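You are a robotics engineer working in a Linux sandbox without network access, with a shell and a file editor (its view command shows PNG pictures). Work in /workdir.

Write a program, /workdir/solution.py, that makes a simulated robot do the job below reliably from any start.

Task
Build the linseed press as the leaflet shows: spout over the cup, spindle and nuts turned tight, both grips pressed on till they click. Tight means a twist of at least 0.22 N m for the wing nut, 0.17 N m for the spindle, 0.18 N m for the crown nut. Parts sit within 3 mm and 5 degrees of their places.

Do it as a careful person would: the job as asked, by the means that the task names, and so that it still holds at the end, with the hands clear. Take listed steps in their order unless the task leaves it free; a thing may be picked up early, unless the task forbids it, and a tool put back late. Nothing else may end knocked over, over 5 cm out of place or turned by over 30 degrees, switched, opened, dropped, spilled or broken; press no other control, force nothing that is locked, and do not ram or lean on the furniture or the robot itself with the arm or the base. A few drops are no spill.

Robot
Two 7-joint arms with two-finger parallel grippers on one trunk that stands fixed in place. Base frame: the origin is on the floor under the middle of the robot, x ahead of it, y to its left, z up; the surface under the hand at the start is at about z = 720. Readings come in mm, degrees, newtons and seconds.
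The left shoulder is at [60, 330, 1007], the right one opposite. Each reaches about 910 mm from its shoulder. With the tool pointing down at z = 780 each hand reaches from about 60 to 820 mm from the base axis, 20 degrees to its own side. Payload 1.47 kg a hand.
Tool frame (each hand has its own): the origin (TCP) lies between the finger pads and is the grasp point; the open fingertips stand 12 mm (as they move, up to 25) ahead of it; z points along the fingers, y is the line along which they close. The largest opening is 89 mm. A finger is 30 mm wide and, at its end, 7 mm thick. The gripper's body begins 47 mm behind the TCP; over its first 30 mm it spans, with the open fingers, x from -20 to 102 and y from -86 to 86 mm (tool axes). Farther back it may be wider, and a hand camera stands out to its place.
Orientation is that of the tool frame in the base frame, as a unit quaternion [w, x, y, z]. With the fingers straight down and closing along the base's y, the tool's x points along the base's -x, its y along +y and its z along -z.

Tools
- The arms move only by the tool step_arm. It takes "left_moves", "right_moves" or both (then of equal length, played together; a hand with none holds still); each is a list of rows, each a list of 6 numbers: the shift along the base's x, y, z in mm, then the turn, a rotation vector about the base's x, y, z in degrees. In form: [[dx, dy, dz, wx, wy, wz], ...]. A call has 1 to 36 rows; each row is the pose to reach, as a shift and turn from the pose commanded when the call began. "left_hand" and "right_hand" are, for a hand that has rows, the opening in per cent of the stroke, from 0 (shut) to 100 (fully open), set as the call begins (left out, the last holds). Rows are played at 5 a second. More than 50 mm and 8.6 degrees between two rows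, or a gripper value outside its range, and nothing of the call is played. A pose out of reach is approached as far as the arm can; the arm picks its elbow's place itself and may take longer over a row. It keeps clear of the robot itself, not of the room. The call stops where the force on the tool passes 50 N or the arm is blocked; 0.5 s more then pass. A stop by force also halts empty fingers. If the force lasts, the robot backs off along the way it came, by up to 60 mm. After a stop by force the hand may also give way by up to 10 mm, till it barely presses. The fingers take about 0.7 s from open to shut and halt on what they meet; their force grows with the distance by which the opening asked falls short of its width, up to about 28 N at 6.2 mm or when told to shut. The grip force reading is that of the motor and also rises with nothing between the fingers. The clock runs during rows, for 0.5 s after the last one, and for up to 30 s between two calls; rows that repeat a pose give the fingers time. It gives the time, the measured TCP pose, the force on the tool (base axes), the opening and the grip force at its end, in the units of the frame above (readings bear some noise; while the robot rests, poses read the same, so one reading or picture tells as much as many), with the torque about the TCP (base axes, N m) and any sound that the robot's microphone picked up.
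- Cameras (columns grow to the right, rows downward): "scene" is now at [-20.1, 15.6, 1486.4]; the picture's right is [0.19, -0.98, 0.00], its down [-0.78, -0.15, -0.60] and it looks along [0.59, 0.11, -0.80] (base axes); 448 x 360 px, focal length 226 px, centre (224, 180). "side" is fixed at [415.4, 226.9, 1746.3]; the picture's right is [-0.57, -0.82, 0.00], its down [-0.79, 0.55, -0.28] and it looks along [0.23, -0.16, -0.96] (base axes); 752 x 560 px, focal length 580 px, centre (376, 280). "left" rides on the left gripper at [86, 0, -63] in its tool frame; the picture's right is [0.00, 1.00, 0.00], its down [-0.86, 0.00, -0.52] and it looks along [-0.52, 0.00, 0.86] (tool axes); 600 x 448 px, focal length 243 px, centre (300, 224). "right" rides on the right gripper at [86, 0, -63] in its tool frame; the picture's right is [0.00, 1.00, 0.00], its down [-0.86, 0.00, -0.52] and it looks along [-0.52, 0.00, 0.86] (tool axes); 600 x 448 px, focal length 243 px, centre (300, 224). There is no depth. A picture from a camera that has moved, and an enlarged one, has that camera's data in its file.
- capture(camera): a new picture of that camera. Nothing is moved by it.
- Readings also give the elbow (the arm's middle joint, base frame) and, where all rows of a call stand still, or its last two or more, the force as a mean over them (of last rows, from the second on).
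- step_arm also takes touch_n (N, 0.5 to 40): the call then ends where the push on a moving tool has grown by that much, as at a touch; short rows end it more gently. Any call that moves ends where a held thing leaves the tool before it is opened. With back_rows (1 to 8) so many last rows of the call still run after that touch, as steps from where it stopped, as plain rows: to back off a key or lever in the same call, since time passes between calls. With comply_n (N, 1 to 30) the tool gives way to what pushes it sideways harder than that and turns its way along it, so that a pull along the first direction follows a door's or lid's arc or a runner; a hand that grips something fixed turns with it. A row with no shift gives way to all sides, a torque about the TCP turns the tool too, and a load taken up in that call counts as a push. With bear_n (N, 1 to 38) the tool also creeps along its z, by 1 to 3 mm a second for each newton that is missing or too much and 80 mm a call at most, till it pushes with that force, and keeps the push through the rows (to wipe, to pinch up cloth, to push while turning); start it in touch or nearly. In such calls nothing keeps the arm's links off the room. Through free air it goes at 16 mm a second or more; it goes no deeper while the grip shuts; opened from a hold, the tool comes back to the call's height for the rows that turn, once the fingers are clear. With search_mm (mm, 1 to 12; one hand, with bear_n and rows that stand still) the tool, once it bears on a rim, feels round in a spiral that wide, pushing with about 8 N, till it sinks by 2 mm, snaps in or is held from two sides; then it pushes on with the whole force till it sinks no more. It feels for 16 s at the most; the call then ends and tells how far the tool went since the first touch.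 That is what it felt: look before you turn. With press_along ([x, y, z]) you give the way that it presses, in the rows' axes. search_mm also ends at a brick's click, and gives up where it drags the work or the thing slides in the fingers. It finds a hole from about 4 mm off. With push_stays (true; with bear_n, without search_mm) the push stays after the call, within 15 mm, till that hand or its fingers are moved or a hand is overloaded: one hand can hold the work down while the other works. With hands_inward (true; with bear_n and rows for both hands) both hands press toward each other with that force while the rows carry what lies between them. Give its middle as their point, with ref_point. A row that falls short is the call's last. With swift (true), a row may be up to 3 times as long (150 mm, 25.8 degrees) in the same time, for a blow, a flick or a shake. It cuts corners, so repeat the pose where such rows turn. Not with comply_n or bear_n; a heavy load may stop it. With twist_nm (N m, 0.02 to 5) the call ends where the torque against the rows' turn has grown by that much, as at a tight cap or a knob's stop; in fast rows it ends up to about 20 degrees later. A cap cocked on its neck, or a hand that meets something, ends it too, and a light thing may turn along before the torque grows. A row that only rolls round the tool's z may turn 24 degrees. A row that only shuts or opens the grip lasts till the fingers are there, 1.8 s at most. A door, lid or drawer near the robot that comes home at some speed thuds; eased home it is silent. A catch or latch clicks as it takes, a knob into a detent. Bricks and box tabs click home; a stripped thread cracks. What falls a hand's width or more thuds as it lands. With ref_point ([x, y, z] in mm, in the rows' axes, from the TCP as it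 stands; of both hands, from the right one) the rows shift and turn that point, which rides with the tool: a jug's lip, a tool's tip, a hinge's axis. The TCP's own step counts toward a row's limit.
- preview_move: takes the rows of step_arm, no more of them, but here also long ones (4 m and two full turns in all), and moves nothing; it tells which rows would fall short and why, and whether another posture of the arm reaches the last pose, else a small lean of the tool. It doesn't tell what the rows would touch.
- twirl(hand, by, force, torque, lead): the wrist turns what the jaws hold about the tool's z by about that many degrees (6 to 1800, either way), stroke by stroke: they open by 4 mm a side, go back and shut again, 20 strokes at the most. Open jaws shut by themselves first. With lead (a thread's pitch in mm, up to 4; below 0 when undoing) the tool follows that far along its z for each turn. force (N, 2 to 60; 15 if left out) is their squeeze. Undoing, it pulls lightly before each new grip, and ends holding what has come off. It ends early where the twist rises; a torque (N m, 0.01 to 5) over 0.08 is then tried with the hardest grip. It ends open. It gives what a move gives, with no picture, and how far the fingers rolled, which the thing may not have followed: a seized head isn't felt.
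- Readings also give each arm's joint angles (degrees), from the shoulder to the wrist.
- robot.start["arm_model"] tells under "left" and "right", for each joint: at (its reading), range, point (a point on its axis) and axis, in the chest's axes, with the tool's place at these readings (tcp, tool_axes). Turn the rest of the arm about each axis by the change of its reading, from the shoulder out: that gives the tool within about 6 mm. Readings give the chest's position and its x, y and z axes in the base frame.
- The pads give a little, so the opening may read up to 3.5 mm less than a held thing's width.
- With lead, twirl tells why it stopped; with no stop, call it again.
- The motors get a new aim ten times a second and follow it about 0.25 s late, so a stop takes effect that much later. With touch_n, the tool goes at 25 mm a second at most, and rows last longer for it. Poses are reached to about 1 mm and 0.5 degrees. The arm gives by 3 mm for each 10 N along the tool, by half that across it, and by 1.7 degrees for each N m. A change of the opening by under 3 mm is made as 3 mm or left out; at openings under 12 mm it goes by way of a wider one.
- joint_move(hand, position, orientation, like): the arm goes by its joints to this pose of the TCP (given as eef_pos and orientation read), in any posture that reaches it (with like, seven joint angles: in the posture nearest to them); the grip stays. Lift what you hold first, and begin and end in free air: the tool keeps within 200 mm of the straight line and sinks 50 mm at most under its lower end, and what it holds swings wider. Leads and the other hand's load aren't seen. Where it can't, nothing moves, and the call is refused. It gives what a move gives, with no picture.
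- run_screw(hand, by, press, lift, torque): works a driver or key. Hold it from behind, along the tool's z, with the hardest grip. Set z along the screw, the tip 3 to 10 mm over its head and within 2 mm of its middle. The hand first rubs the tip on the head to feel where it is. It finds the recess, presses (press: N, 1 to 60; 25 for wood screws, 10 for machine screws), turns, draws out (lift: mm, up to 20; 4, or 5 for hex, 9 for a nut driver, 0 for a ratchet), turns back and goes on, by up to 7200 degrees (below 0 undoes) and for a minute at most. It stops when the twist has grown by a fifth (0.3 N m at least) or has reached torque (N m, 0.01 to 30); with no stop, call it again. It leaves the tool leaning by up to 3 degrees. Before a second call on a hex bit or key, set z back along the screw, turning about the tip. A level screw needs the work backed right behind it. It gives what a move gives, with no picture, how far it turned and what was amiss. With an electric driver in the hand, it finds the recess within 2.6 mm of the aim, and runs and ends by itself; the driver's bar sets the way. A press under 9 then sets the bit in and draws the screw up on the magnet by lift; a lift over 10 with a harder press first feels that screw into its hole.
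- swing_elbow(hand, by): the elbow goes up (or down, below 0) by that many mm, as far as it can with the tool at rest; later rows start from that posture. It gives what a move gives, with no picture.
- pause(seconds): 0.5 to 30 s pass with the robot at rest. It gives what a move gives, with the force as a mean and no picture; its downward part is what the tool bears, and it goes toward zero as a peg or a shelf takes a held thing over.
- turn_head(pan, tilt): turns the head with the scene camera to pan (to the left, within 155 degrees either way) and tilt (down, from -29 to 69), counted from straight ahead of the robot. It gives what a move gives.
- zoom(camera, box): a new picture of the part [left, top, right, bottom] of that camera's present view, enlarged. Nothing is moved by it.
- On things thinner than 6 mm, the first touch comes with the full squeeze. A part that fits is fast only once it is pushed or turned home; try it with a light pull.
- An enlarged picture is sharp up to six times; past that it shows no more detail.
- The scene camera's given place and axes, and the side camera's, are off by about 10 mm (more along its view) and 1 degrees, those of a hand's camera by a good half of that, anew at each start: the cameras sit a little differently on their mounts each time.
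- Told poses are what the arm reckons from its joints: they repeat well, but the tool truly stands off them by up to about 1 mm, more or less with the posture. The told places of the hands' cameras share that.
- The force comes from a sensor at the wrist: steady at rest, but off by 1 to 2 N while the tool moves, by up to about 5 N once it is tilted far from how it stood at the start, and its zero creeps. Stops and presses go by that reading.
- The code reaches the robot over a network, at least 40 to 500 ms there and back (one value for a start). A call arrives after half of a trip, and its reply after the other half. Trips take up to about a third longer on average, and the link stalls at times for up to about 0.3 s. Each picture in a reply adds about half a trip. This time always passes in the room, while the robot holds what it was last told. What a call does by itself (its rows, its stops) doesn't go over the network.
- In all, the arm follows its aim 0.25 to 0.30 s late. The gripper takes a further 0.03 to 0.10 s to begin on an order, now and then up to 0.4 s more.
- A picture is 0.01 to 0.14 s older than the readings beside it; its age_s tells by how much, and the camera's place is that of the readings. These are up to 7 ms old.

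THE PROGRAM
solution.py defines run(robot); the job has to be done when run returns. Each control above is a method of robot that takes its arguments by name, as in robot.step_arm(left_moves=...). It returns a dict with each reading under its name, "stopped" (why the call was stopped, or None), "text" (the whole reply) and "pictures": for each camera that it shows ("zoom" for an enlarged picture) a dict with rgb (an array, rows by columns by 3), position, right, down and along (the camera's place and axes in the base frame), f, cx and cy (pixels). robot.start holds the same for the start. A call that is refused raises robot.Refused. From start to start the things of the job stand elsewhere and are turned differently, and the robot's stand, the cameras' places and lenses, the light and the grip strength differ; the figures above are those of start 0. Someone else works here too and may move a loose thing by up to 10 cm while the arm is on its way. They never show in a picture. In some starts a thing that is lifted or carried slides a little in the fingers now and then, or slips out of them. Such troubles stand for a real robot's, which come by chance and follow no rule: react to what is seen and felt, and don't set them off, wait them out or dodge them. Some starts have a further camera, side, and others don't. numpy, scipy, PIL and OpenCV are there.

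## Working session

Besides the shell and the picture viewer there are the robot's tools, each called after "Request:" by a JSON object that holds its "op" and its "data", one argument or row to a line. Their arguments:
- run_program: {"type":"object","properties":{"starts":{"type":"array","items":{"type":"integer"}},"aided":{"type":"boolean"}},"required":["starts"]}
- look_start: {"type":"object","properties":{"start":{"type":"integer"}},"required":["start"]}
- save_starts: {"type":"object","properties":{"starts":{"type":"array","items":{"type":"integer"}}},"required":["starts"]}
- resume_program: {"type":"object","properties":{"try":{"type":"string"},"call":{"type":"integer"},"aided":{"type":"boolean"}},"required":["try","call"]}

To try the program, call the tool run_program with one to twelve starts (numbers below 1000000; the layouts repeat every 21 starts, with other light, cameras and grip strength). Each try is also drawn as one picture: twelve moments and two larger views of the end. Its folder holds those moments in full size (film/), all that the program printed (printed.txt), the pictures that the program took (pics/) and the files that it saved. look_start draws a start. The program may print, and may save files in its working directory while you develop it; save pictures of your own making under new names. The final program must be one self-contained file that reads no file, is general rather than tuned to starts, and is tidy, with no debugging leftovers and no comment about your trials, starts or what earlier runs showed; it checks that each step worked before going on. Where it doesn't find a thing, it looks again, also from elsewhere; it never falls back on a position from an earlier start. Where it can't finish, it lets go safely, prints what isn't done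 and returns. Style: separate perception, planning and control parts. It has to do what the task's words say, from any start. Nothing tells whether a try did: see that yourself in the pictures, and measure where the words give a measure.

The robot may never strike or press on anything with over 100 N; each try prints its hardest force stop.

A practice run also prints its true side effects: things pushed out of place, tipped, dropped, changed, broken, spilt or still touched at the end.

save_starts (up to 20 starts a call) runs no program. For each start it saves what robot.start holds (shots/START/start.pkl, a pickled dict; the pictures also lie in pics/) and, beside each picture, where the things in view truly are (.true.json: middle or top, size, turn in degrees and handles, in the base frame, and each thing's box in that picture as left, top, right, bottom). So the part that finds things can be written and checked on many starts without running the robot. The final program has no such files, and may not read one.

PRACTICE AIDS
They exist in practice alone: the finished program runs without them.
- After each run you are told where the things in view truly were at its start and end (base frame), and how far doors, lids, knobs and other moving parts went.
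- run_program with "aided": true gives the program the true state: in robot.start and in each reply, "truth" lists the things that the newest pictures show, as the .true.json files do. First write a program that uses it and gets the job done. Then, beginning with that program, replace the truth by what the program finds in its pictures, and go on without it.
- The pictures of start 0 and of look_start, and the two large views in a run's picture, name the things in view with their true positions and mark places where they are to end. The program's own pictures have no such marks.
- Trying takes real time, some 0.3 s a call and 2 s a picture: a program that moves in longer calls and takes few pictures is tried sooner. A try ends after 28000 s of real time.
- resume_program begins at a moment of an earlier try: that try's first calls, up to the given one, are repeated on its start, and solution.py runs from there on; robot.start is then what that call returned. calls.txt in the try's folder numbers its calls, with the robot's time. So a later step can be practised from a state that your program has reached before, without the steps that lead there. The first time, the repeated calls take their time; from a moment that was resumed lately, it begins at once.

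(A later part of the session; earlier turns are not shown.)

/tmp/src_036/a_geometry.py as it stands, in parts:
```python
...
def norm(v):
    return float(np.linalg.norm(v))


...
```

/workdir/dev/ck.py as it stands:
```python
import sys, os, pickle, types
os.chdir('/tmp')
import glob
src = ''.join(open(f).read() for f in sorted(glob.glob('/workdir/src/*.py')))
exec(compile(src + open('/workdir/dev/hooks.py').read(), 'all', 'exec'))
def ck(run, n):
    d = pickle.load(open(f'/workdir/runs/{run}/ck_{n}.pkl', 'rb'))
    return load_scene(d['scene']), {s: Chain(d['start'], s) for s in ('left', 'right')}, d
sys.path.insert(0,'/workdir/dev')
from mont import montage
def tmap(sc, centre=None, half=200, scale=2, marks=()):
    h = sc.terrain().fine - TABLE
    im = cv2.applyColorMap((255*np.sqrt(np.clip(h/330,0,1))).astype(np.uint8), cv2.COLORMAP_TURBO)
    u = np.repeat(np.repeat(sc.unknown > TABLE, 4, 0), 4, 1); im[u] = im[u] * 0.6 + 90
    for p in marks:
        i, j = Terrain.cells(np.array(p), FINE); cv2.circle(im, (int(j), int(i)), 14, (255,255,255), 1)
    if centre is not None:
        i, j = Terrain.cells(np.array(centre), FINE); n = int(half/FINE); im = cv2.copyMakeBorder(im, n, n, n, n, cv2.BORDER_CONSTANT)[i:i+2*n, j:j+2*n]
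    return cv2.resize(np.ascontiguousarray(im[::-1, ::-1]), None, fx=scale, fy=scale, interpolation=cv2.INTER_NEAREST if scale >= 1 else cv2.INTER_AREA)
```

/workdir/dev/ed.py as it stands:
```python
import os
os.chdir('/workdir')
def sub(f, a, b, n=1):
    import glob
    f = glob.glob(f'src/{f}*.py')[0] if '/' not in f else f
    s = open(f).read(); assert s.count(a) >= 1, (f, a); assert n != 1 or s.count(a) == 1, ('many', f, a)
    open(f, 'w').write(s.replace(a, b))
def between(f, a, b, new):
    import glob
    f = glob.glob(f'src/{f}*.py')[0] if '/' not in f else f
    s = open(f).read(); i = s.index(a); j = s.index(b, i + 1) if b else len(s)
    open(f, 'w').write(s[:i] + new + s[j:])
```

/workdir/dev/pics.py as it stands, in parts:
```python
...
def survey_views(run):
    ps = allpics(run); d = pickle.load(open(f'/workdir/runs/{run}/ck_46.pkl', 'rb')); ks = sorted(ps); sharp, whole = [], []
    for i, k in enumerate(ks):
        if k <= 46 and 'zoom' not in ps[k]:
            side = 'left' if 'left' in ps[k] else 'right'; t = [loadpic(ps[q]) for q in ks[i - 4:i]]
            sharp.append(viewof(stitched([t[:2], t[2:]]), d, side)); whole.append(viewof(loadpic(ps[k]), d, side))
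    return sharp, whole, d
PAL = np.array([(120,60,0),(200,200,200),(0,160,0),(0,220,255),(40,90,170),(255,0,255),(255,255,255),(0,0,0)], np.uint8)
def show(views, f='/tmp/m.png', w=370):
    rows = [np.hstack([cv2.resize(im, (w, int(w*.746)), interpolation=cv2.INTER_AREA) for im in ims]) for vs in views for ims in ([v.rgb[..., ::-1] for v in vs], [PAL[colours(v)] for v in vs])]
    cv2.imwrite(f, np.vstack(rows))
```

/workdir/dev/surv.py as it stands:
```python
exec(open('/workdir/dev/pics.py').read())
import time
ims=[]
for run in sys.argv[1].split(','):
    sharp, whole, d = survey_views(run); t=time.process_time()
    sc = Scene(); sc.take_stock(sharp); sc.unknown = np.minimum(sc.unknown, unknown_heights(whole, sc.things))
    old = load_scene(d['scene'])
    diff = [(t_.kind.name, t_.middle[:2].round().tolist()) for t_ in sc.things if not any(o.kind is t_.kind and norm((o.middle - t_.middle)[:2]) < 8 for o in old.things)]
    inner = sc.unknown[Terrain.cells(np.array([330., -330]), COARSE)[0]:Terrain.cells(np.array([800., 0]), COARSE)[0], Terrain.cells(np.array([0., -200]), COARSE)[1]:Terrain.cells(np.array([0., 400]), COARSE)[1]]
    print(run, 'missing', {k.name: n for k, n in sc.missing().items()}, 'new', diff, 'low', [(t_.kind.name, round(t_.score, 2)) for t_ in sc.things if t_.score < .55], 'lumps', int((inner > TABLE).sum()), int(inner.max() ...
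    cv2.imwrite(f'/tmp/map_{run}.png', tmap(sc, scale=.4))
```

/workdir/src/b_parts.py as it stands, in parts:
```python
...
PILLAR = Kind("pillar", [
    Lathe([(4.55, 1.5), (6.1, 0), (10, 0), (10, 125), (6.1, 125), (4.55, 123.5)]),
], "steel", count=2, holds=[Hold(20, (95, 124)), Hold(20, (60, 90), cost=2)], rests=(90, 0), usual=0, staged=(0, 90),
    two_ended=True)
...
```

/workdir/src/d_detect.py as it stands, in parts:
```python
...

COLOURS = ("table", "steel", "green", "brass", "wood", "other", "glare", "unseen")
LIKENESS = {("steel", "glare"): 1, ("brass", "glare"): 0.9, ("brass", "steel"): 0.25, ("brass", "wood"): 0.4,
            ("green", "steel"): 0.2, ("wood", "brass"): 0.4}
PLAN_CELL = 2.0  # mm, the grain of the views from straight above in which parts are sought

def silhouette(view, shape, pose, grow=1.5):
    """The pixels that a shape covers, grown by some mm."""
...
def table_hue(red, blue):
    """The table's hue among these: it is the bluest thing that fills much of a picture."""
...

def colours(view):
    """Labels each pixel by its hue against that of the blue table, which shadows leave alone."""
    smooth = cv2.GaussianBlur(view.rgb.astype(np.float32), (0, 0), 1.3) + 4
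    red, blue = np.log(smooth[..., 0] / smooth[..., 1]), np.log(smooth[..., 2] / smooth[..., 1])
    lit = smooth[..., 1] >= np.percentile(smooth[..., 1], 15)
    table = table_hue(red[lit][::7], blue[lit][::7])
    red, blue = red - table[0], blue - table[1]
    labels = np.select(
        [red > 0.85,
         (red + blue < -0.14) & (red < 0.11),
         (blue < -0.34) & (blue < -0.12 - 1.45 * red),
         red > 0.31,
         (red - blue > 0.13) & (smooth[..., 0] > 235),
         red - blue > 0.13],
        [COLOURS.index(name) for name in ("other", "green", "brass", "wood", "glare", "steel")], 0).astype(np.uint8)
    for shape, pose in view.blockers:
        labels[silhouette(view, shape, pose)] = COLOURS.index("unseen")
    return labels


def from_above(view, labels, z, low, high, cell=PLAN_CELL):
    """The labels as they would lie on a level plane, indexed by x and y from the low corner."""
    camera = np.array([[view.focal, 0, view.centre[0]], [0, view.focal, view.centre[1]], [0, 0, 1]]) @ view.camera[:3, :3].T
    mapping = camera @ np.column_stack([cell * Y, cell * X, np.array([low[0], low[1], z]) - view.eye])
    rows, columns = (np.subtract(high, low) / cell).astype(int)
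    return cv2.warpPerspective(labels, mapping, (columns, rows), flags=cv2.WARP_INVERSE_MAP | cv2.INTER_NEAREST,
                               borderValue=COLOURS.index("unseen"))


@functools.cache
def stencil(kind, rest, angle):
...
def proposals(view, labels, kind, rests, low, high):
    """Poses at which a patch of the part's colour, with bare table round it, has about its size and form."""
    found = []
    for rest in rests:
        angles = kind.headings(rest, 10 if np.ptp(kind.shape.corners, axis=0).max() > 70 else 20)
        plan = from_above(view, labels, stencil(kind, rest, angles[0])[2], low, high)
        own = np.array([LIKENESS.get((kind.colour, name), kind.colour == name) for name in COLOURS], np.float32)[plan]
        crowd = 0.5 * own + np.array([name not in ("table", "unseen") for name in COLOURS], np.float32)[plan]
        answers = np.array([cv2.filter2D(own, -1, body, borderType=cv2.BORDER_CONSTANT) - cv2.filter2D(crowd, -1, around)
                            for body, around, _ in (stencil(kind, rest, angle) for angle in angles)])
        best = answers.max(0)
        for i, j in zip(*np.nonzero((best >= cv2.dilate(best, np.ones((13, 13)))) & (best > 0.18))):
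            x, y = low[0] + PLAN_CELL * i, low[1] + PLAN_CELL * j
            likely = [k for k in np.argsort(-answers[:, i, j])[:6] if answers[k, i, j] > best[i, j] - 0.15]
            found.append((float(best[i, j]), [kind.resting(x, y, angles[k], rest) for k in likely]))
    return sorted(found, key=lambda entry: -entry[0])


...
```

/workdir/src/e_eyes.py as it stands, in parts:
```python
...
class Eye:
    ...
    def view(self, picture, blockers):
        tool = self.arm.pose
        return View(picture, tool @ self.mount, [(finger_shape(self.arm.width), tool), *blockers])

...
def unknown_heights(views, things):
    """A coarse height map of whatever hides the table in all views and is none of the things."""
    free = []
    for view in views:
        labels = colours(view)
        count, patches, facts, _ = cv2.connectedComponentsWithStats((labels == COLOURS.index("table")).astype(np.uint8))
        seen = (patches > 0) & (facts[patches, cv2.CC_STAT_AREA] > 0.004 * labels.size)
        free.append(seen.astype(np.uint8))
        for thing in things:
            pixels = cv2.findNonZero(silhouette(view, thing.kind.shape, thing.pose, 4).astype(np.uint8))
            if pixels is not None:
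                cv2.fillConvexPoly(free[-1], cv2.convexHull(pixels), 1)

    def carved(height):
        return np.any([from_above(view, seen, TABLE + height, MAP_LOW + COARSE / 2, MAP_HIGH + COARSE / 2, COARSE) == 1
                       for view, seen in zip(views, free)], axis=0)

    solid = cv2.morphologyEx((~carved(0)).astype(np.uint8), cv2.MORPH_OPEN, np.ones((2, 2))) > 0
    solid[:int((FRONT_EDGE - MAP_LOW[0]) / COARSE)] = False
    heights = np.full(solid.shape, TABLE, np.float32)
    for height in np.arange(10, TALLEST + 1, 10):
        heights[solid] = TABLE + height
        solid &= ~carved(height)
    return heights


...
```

View /tmp/m.png

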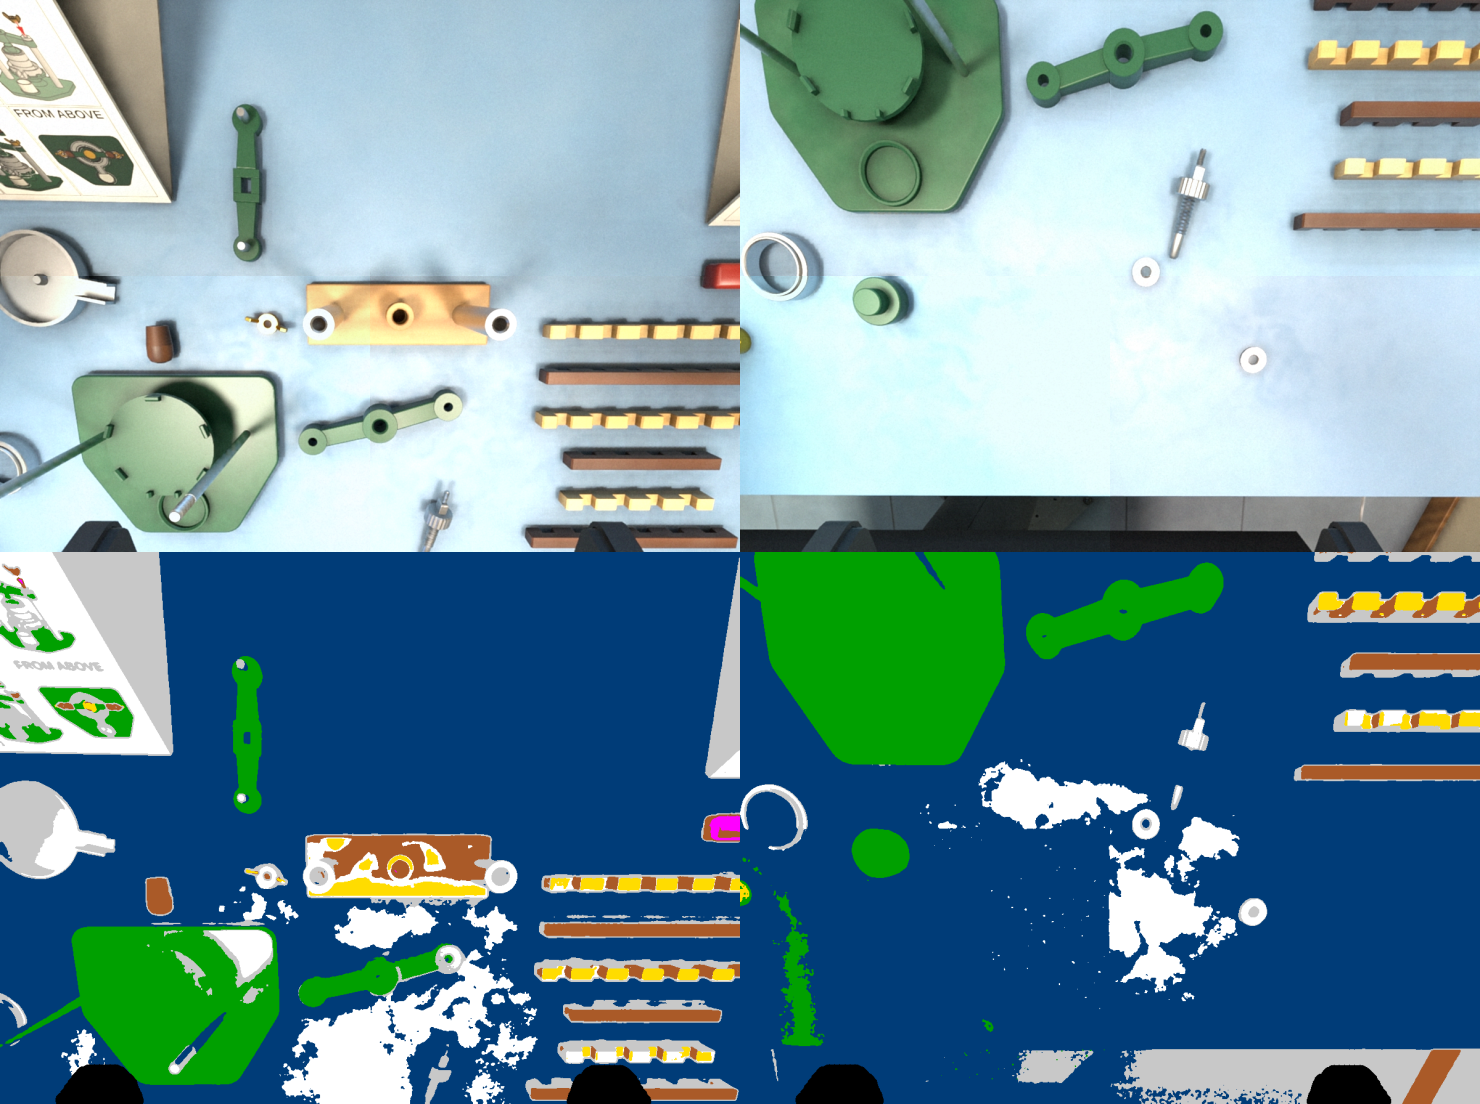

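```bash
cd /workdir && cp src/d_detect.py /tmp/d_before_edges.py && python3 - <<'E'
exec(open('/workdir/dev/ed.py').read())
between('d_', 'def colours(view):', 'def from_above', '''def colours(view):
    """Labels each pixel by its hue against that of the blue table, which shadows leave alone.

    Steel that mirrors the table is told by its sharp edges, and glare on the table by having none.
    """
    smooth = cv2.GaussianBlur(view.rgb.astype(np.float32), (0, 0), 1.3) + 4
    red, blue = np.log(smooth[..., 0] / smooth[..., 1]), np.log(smooth[..., 2] / smooth[..., 1])
    lit = smooth[..., 1] >= np.percentile(smooth[..., 1], 15)
    table = table_hue(red[lit][::7], blue[lit][::7])
    red, blue = red - table[0], blue - table[1]
    slope = np.hypot(*np.gradient(np.log(smooth.mean(2) + 20)))
    sharp = slope > 0.022 + 3 * np.median(slope)
    labels = np.select(
        [red > 0.85,
         (red + blue < -0.14) & (red < 0.11),
         (blue < -0.34) & (blue < -0.12 - 1.45 * red),
         red > 0.31,
         (red - blue > 0.13) & (smooth[..., 0] > 235),
         (red - blue > 0.13) | sharp],
        [COLOURS.index(name) for name in ("other", "green", "brass", "wood", "glare", "steel")], 0).astype(np.uint8)
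    bare, glare = (labels == COLOURS.index(name) for name in ("table", "glare"))
    patches = cv2.connectedComponents(((bare | glare) & (slope < 0.008 + 3 * np.median(slope))).astype(np.uint8), connectivity=4)[1]
    mostly_bare = np.bincount(patches.ravel(), bare.ravel()) > 0.3 * np.bincount(patches.ravel())
    labels[(patches > 0) & mostly_bare[patches]] = COLOURS.index("table")
    for shape, pose in view.blockers:
        labels[silhouette(view, shape, pose)] = COLOURS.index("unseen")
    return labels


''')
E
python3 - <<'E'
exec(open('/workdir/dev/pics.py').read())
s,w,d=survey_views('036_start13'); s2,w2,d=survey_views('036_start29')
show([[s[1],s[3],w[3]],[s2[0],s2[3],w2[1]]],w=500)
E
```

```text
(no output)
```

View /tmp/m.png

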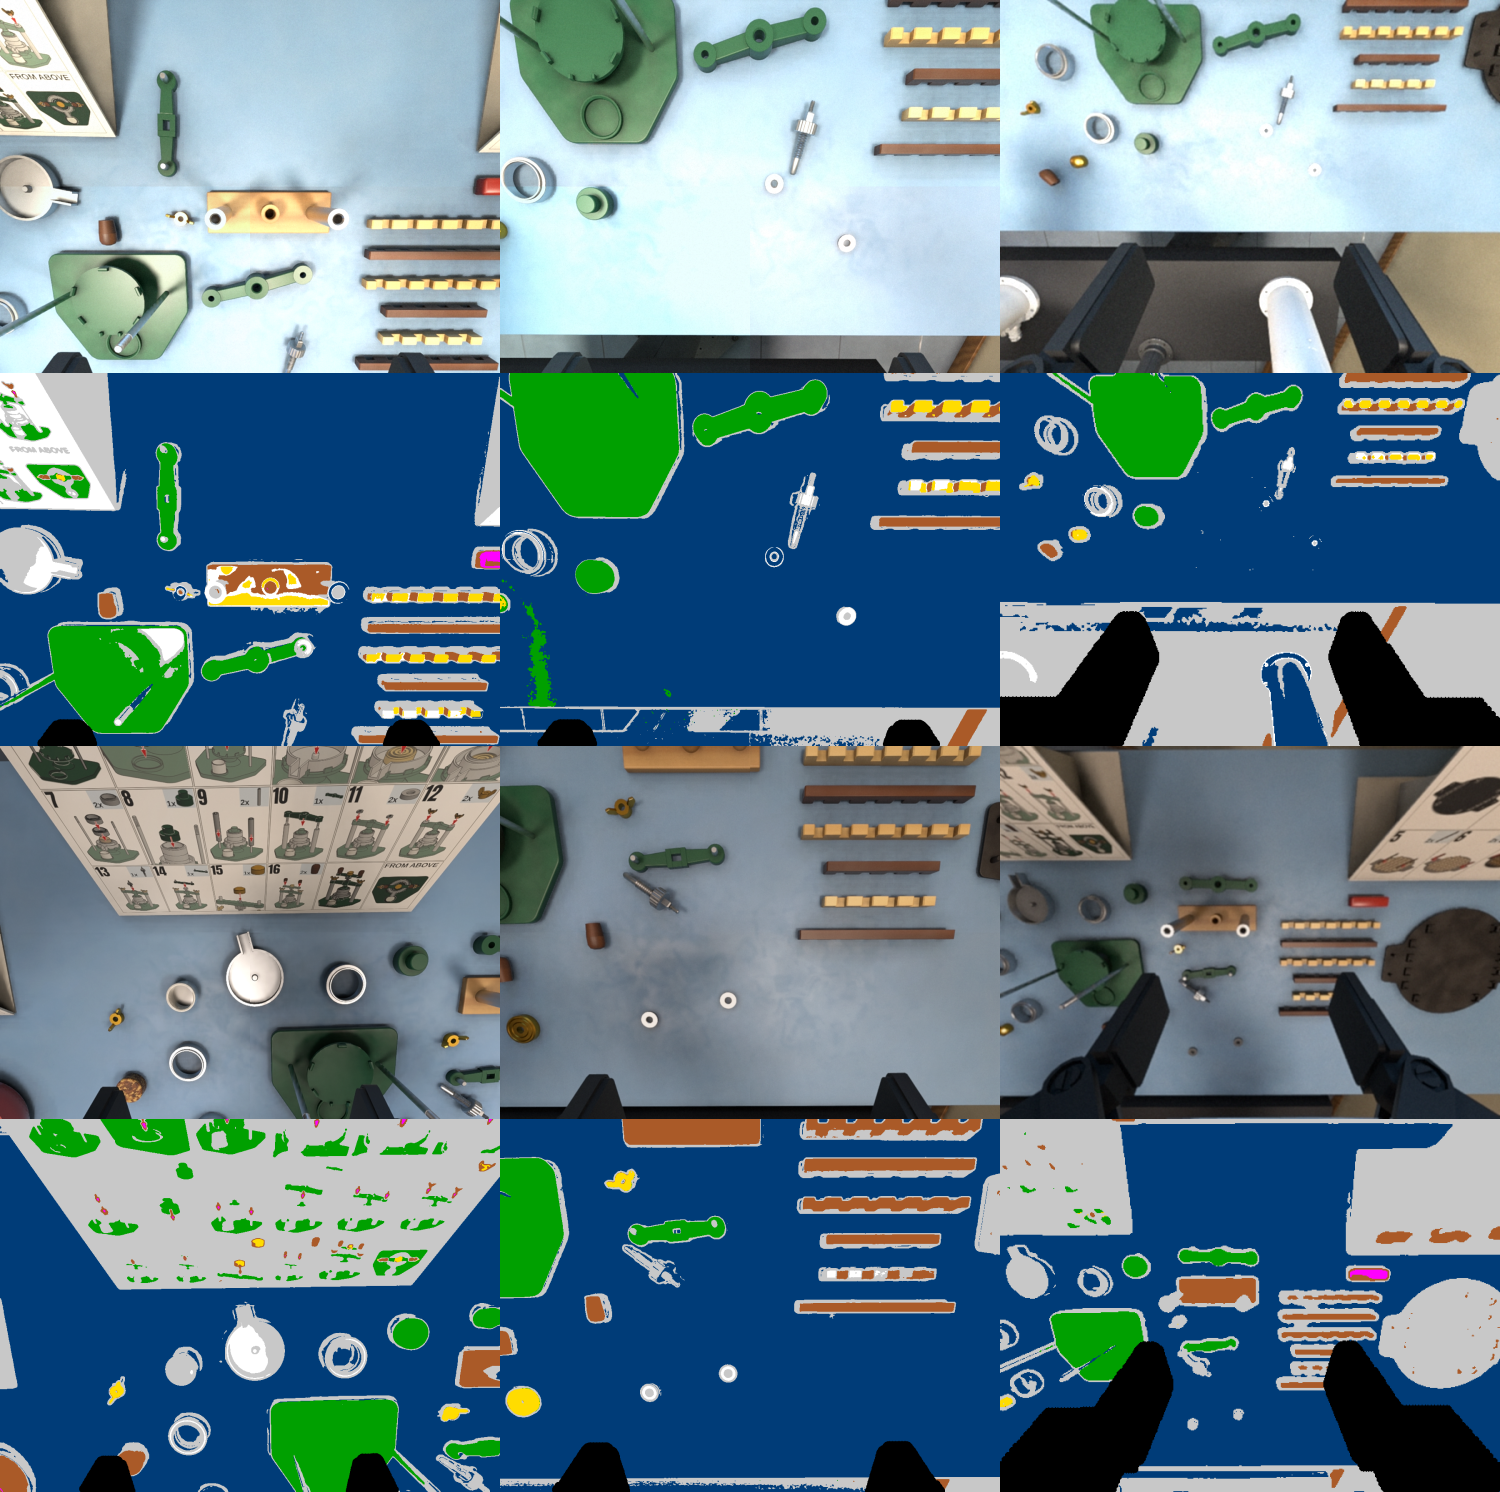

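```bash
cd /workdir && python3 - <<'E'
exec(open('/workdir/dev/ed.py').read())
between('d_', '    slope = np.hypot(', '    for shape, pose in view.blockers:\n        labels[silh', '''    slope = np.hypot(*np.gradient(np.log(smooth.mean(2) + 20)))
    labels = np.select(
        [red > 0.85,
         (red + blue < -0.14) & (red < 0.11),
         (blue < -0.34) & (blue < -0.12 - 1.45 * red),
         red > 0.31,
         (red - blue > 0.13) & (smooth[..., 0] > 235),
         red - blue > 0.13,
         slope > 0.025 + 3 * np.median(slope)],
        [COLOURS.index(name) for name in ("other", "green", "brass", "wood", "glare", "steel", "edge")], 0).astype(np.uint8)
''')
sub('d_', '    Steel that mirrors the table is told by its sharp edges, and glare on the table by having none.', "    A sharp edge in the table's hue is that of a shadow, or of steel that mirrors the table.")
between('d_', 'COLOURS = (', 'PLAN_CELL =', '''COLOURS = ("table", "edge", "steel", "green", "brass", "wood", "other", "glare", "unseen")
LIKENESS = {("steel", "glare"): 1, ("steel", "edge"): 0.7, ("brass", "glare"): 0.9, ("brass", "steel"): 0.25,
            ("brass", "wood"): 0.4, ("green", "steel"): 0.2, ("wood", "brass"): 0.4}
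''')
sub('d_', 'name not in ("table", "unseen")', 'name not in ("table", "edge", "unseen")')
sub('e_', 'cv2.connectedComponentsWithStats((labels == COLOURS.index("table")).astype(np.uint8))', 'cv2.connectedComponentsWithStats((labels <= COLOURS.index("edge")).astype(np.uint8))')
sub('dev/pics.py', 'PAL = np.array([(120,60,0),', 'PAL = np.array([(120,60,0),(230,160,90),')
sub('dev/surv.py', "f'{time.process_time()-t:.0f}s'", "'steel', ' '.join(f'{t_.kind.name[:2]}{100*t_.score:.0f}/{100*max([o.score for o in old.things if o.kind is t_.kind and norm(o.middle-t_.middle)<8],default=0):.0f}' for t_ in sorted(sc.loose, key=lambda t: t.kind.name) if t_.kind.colour == 'steel' and t_.kind is not PILLAR)")
E
export OMP_NUM_THREADS=1 OPENBLAS_NUM_THREADS=1
(timeout 570 python3 dev/surv.py 036_start30,036_start13,036_start32,036_start29,036_start27,036_start23,036_start18,036_start17,036_start16,036_start15,036_start14,027_start4 > /tmp/s1.txt 2>&1 & timeout 570 python3 dev/surv.py 029_start9,029_start8,029_start7,029_start6,029_start5,029_start3,029_start2,029_start11,029_start10,029_start1,029_start0,028_start19,028_start12 > /tmp/s2.txt 2>&1; wait); cat /tmp/s1.txt /tmp/s2.txt | sed 's/missing {} new \[\] low \[\]//' | cut -c1-330
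```

```text
036_start30 missing {} new [('spindle', [579.0, -236.0]), ('crosshead', [650.0, -188.0]), ('rack', [741.0, -193.0]), ('pillar', [750.0, -252.0]), ('pillar', [732.0, -133.0]), ('washer', [351.0, -314.0])] low [] lumps 0 0 steel cu78/79 pa91/91 ri75/76 ri79/79 ri75/76 sp80/0 wa85/87 wa65/0
036_start13  lumps 0 0 steel cu81/82 pa82/83 ri76/76 ri76/75 ri75/74 sp64/58 wa80/79 wa70/68
036_start32  lumps 0 0 steel cu85/86 pa87/87 ri77/77 ri78/79 ri77/76 sp81/77 wa91/89 wa89/89
036_start29  lumps 0 0 steel cu77/80 pa85/85 ri79/81 ri77/77 ri68/69 sp74/70 wa90/88 wa89/89
036_start27  lumps 0 0 steel cu82/83 pa80/82 ri75/75 ri76/76 ri76/76 sp79/72 wa92/88 wa89/89
036_start23  lumps 0 0 steel cu81/82 pa90/90 ri77/79 ri73/74 ri69/68 sp77/73 wa91/89 wa88/88
036_start18  lumps 0 0 steel cu80/80 pa90/90 ri80/78 ri76/77 ri68/68 sp75/74 wa90/89 wa89/87
036_start17  lumps 0 0 steel cu82/80 pa77/79 ri81/82 ri76/76 ri75/77 sp66/63 wa88/86 wa86/86
036_start16  lumps 12 290 steel cu76/78 pa72/74 ri78/76 ri74/74 ri72/73 sp73/66 wa89/87 wa90/89
036_start15  lumps 0 0 steel cu78/79 pa81/82 ri80/79 ri75/75 ri77/77 sp75/69 wa89/88 wa89/87
036_start14  lumps 0 0 steel cu82/82 pa84/87 ri78/77 ri77/78 ri77/74 sp74/69 wa88/86 wa89/89
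027_start4  lumps 140 330 steel cu79/80 pa80/83 ri77/76 ri76/77 ri74/73 sp76/71 wa90/90 wa87/87
029_start9  lumps 0 0 steel cu84/86 pa90/91 ri75/75 ri78/77 ri76/76 sp82/74 wa87/85 wa81/80
029_start8  lumps 0 0 steel cu79/82 pa86/86 ri78/78 ri78/79 ri74/74 sp80/73 wa90/89 wa88/89
029_start7 missing {} new [] low [('spindle', 0.54)] lumps 0 0 steel cu79/80 pa91/91 ri80/80 ri74/73 ri78/78 sp54/51 wa89/89 wa87/86
029_start6  lumps 0 0 steel cu76/77 pa77/80 ri75/77 ri71/71 ri70/70 sp76/66 wa90/88 wa89/89
029_start5  lumps 0 0 steel cu77/78 pa89/90 ri80/81 ri82/80 ri74/75 sp75/69 wa89/87 wa88/84
029_start3  lumps 0 0 steel cu84/85 pa86/87 ri80/78 ri74/75 ri69/68 sp65/58 wa89/89 wa88/87
029_start2  lumps 0 0 steel cu84/84 pa91/92 ri79/78 ri74/74 ri67/67 sp75/67 wa92/90 wa88/88
029_start11  lumps 0 0 steel cu83/84 pa85/85 ri79/77 ri74/76 ri75/73 sp69/62 wa91/89 wa90/88
029_start10  lumps 0 0 steel cu81/81 pa85/85 ri81/81 ri76/77 ri74/73 sp69/63 wa89/89 wa89/87
029_start1  lumps 0 0 steel cu80/82 pa89/89 ri81/79 ri77/76 ri78/77 sp81/75 wa90/88 wa89/89
029_start0  lumps 0 0 steel cu82/83 pa83/86 ri76/76 ri70/71 ri77/76 sp78/70 wa89/90 wa79/80
028_start19  lumps 0 0 steel cu81/82 pa83/83 ri76/77 ri75/74 ri72/72 sp75/72 wa90/89 wa80/80
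028_start12  lumps 0 0 steel cu81/82 pa82/84 ri76/76 ri75/75 ri77/73 sp69/64 wa89/89 wa85/85
```

```bash
cd /workdir; ls; wc -l src/*.py; cat mk; cat dev/simall
```

```text
dev
lg
mk
pics
runs
shots
solution.py
src
start0
   292 src/a_geometry.py
   191 src/b_parts.py
   274 src/c_edges.py
   287 src/d_detect.py
   133 src/e_eyes.py
   242 src/f_planning.py
   263 src/g_grasps.py
   139 src/h_arms.py
   132 src/i_scene.py
   111 src/j_steps.py
   367 src/k_hands.py
   213 src/l_fitter.py
   188 src/m_job.py
  2832 total
#!/bin/bash
# usage: mk '{"until":3}'  -> dev build;  mk final -> final build
cd /workdir
if [ "$1" = final ]; then cat src/*.py > solution.py; else echo "${1:-{\}}" > dev/cfg.json; cat src/*.py dev/hooks.py dev/run.py > solution.py; fi
python3 -m py_compile solution.py && rm -rf __pycache__
#!/bin/bash
export OMP_NUM_THREADS=1 OPENBLAS_NUM_THREADS=1; cd /workdir
(timeout 570 python3 dev/sim.py $1 > /tmp/s1.txt 2>&1 &  timeout 570 python3 dev/sim.py $2 > /tmp/s2.txt 2>&1; wait); cut -c1-800 /tmp/s1.txt /tmp/s2.txt | sed "s/'//g" | tail -50
```

```bash
cd /workdir; dev/simall 0,1,2,3,4,5,6,7,8,9 10,11,12,13,14,15,16,17,18,19
```

```text
0 52s [move_aside7:pillar]
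1 23s []
2 38s [grip right lean 51 at [-22.0, -18.0, 20.0] way [-49.0, 10.0, -0.0], draw_near15:spindle]
3 28s []
4 30s [move_aside15:spindle, move_aside19:grip]
5 28s [move_aside19:grip]
6 48s [rake right lean 58 at [-27.0, -2.0, 37.0] way [-50.0, -5.0, -0.0], draw_near10:crosshead, grip right lean 45 at [-8.0, 7.0, 19.0] way [-0.0, -0.0, -0.0]]
7 35s [detour1:2/0.0s, detour2:2/0.0s, move_aside15:spindle, move_aside19:grip]
8 31s [move_aside19:grip]
9 33s [move_aside16:bar]
10 40s [grip right lean 55 at [-1.0, -2.0, 17.0] way [0.0, 0.0, 0.0], draw_near15:spindle, move_aside15:spindle, move_aside19:grip]
11 32s [rake right lean 58 at [-34.0, 21.0, 34.0] way [-78.0, -16.0, -0.0], draw_near1:pan, move_aside1:pan, grip right lean 60 at [-12.0, 3.0, 18.0] way [-0.0, -0.0, -0.0], draw_near14:wing nut, move_aside19:grip]
12 30s [grip right lean 0 at [-65.0, -31.0, 56.0] way [-48.0, -11.0, -0.0], move_aside19:grip]
13 26s [move_aside0:grip, move_aside1:pan]
14 27s []
15 28s [move_aside0:grip]
16 22s []
17 33s [move_aside0:grip, move_aside16:bar]
18 31s [grip right lean 25 at [4.0, 0.0, 18.0] way [-0.0, -0.0, -0.0], draw_near0:spindle, move_aside1:spindle]
19 25s [move_aside19:grip]
```

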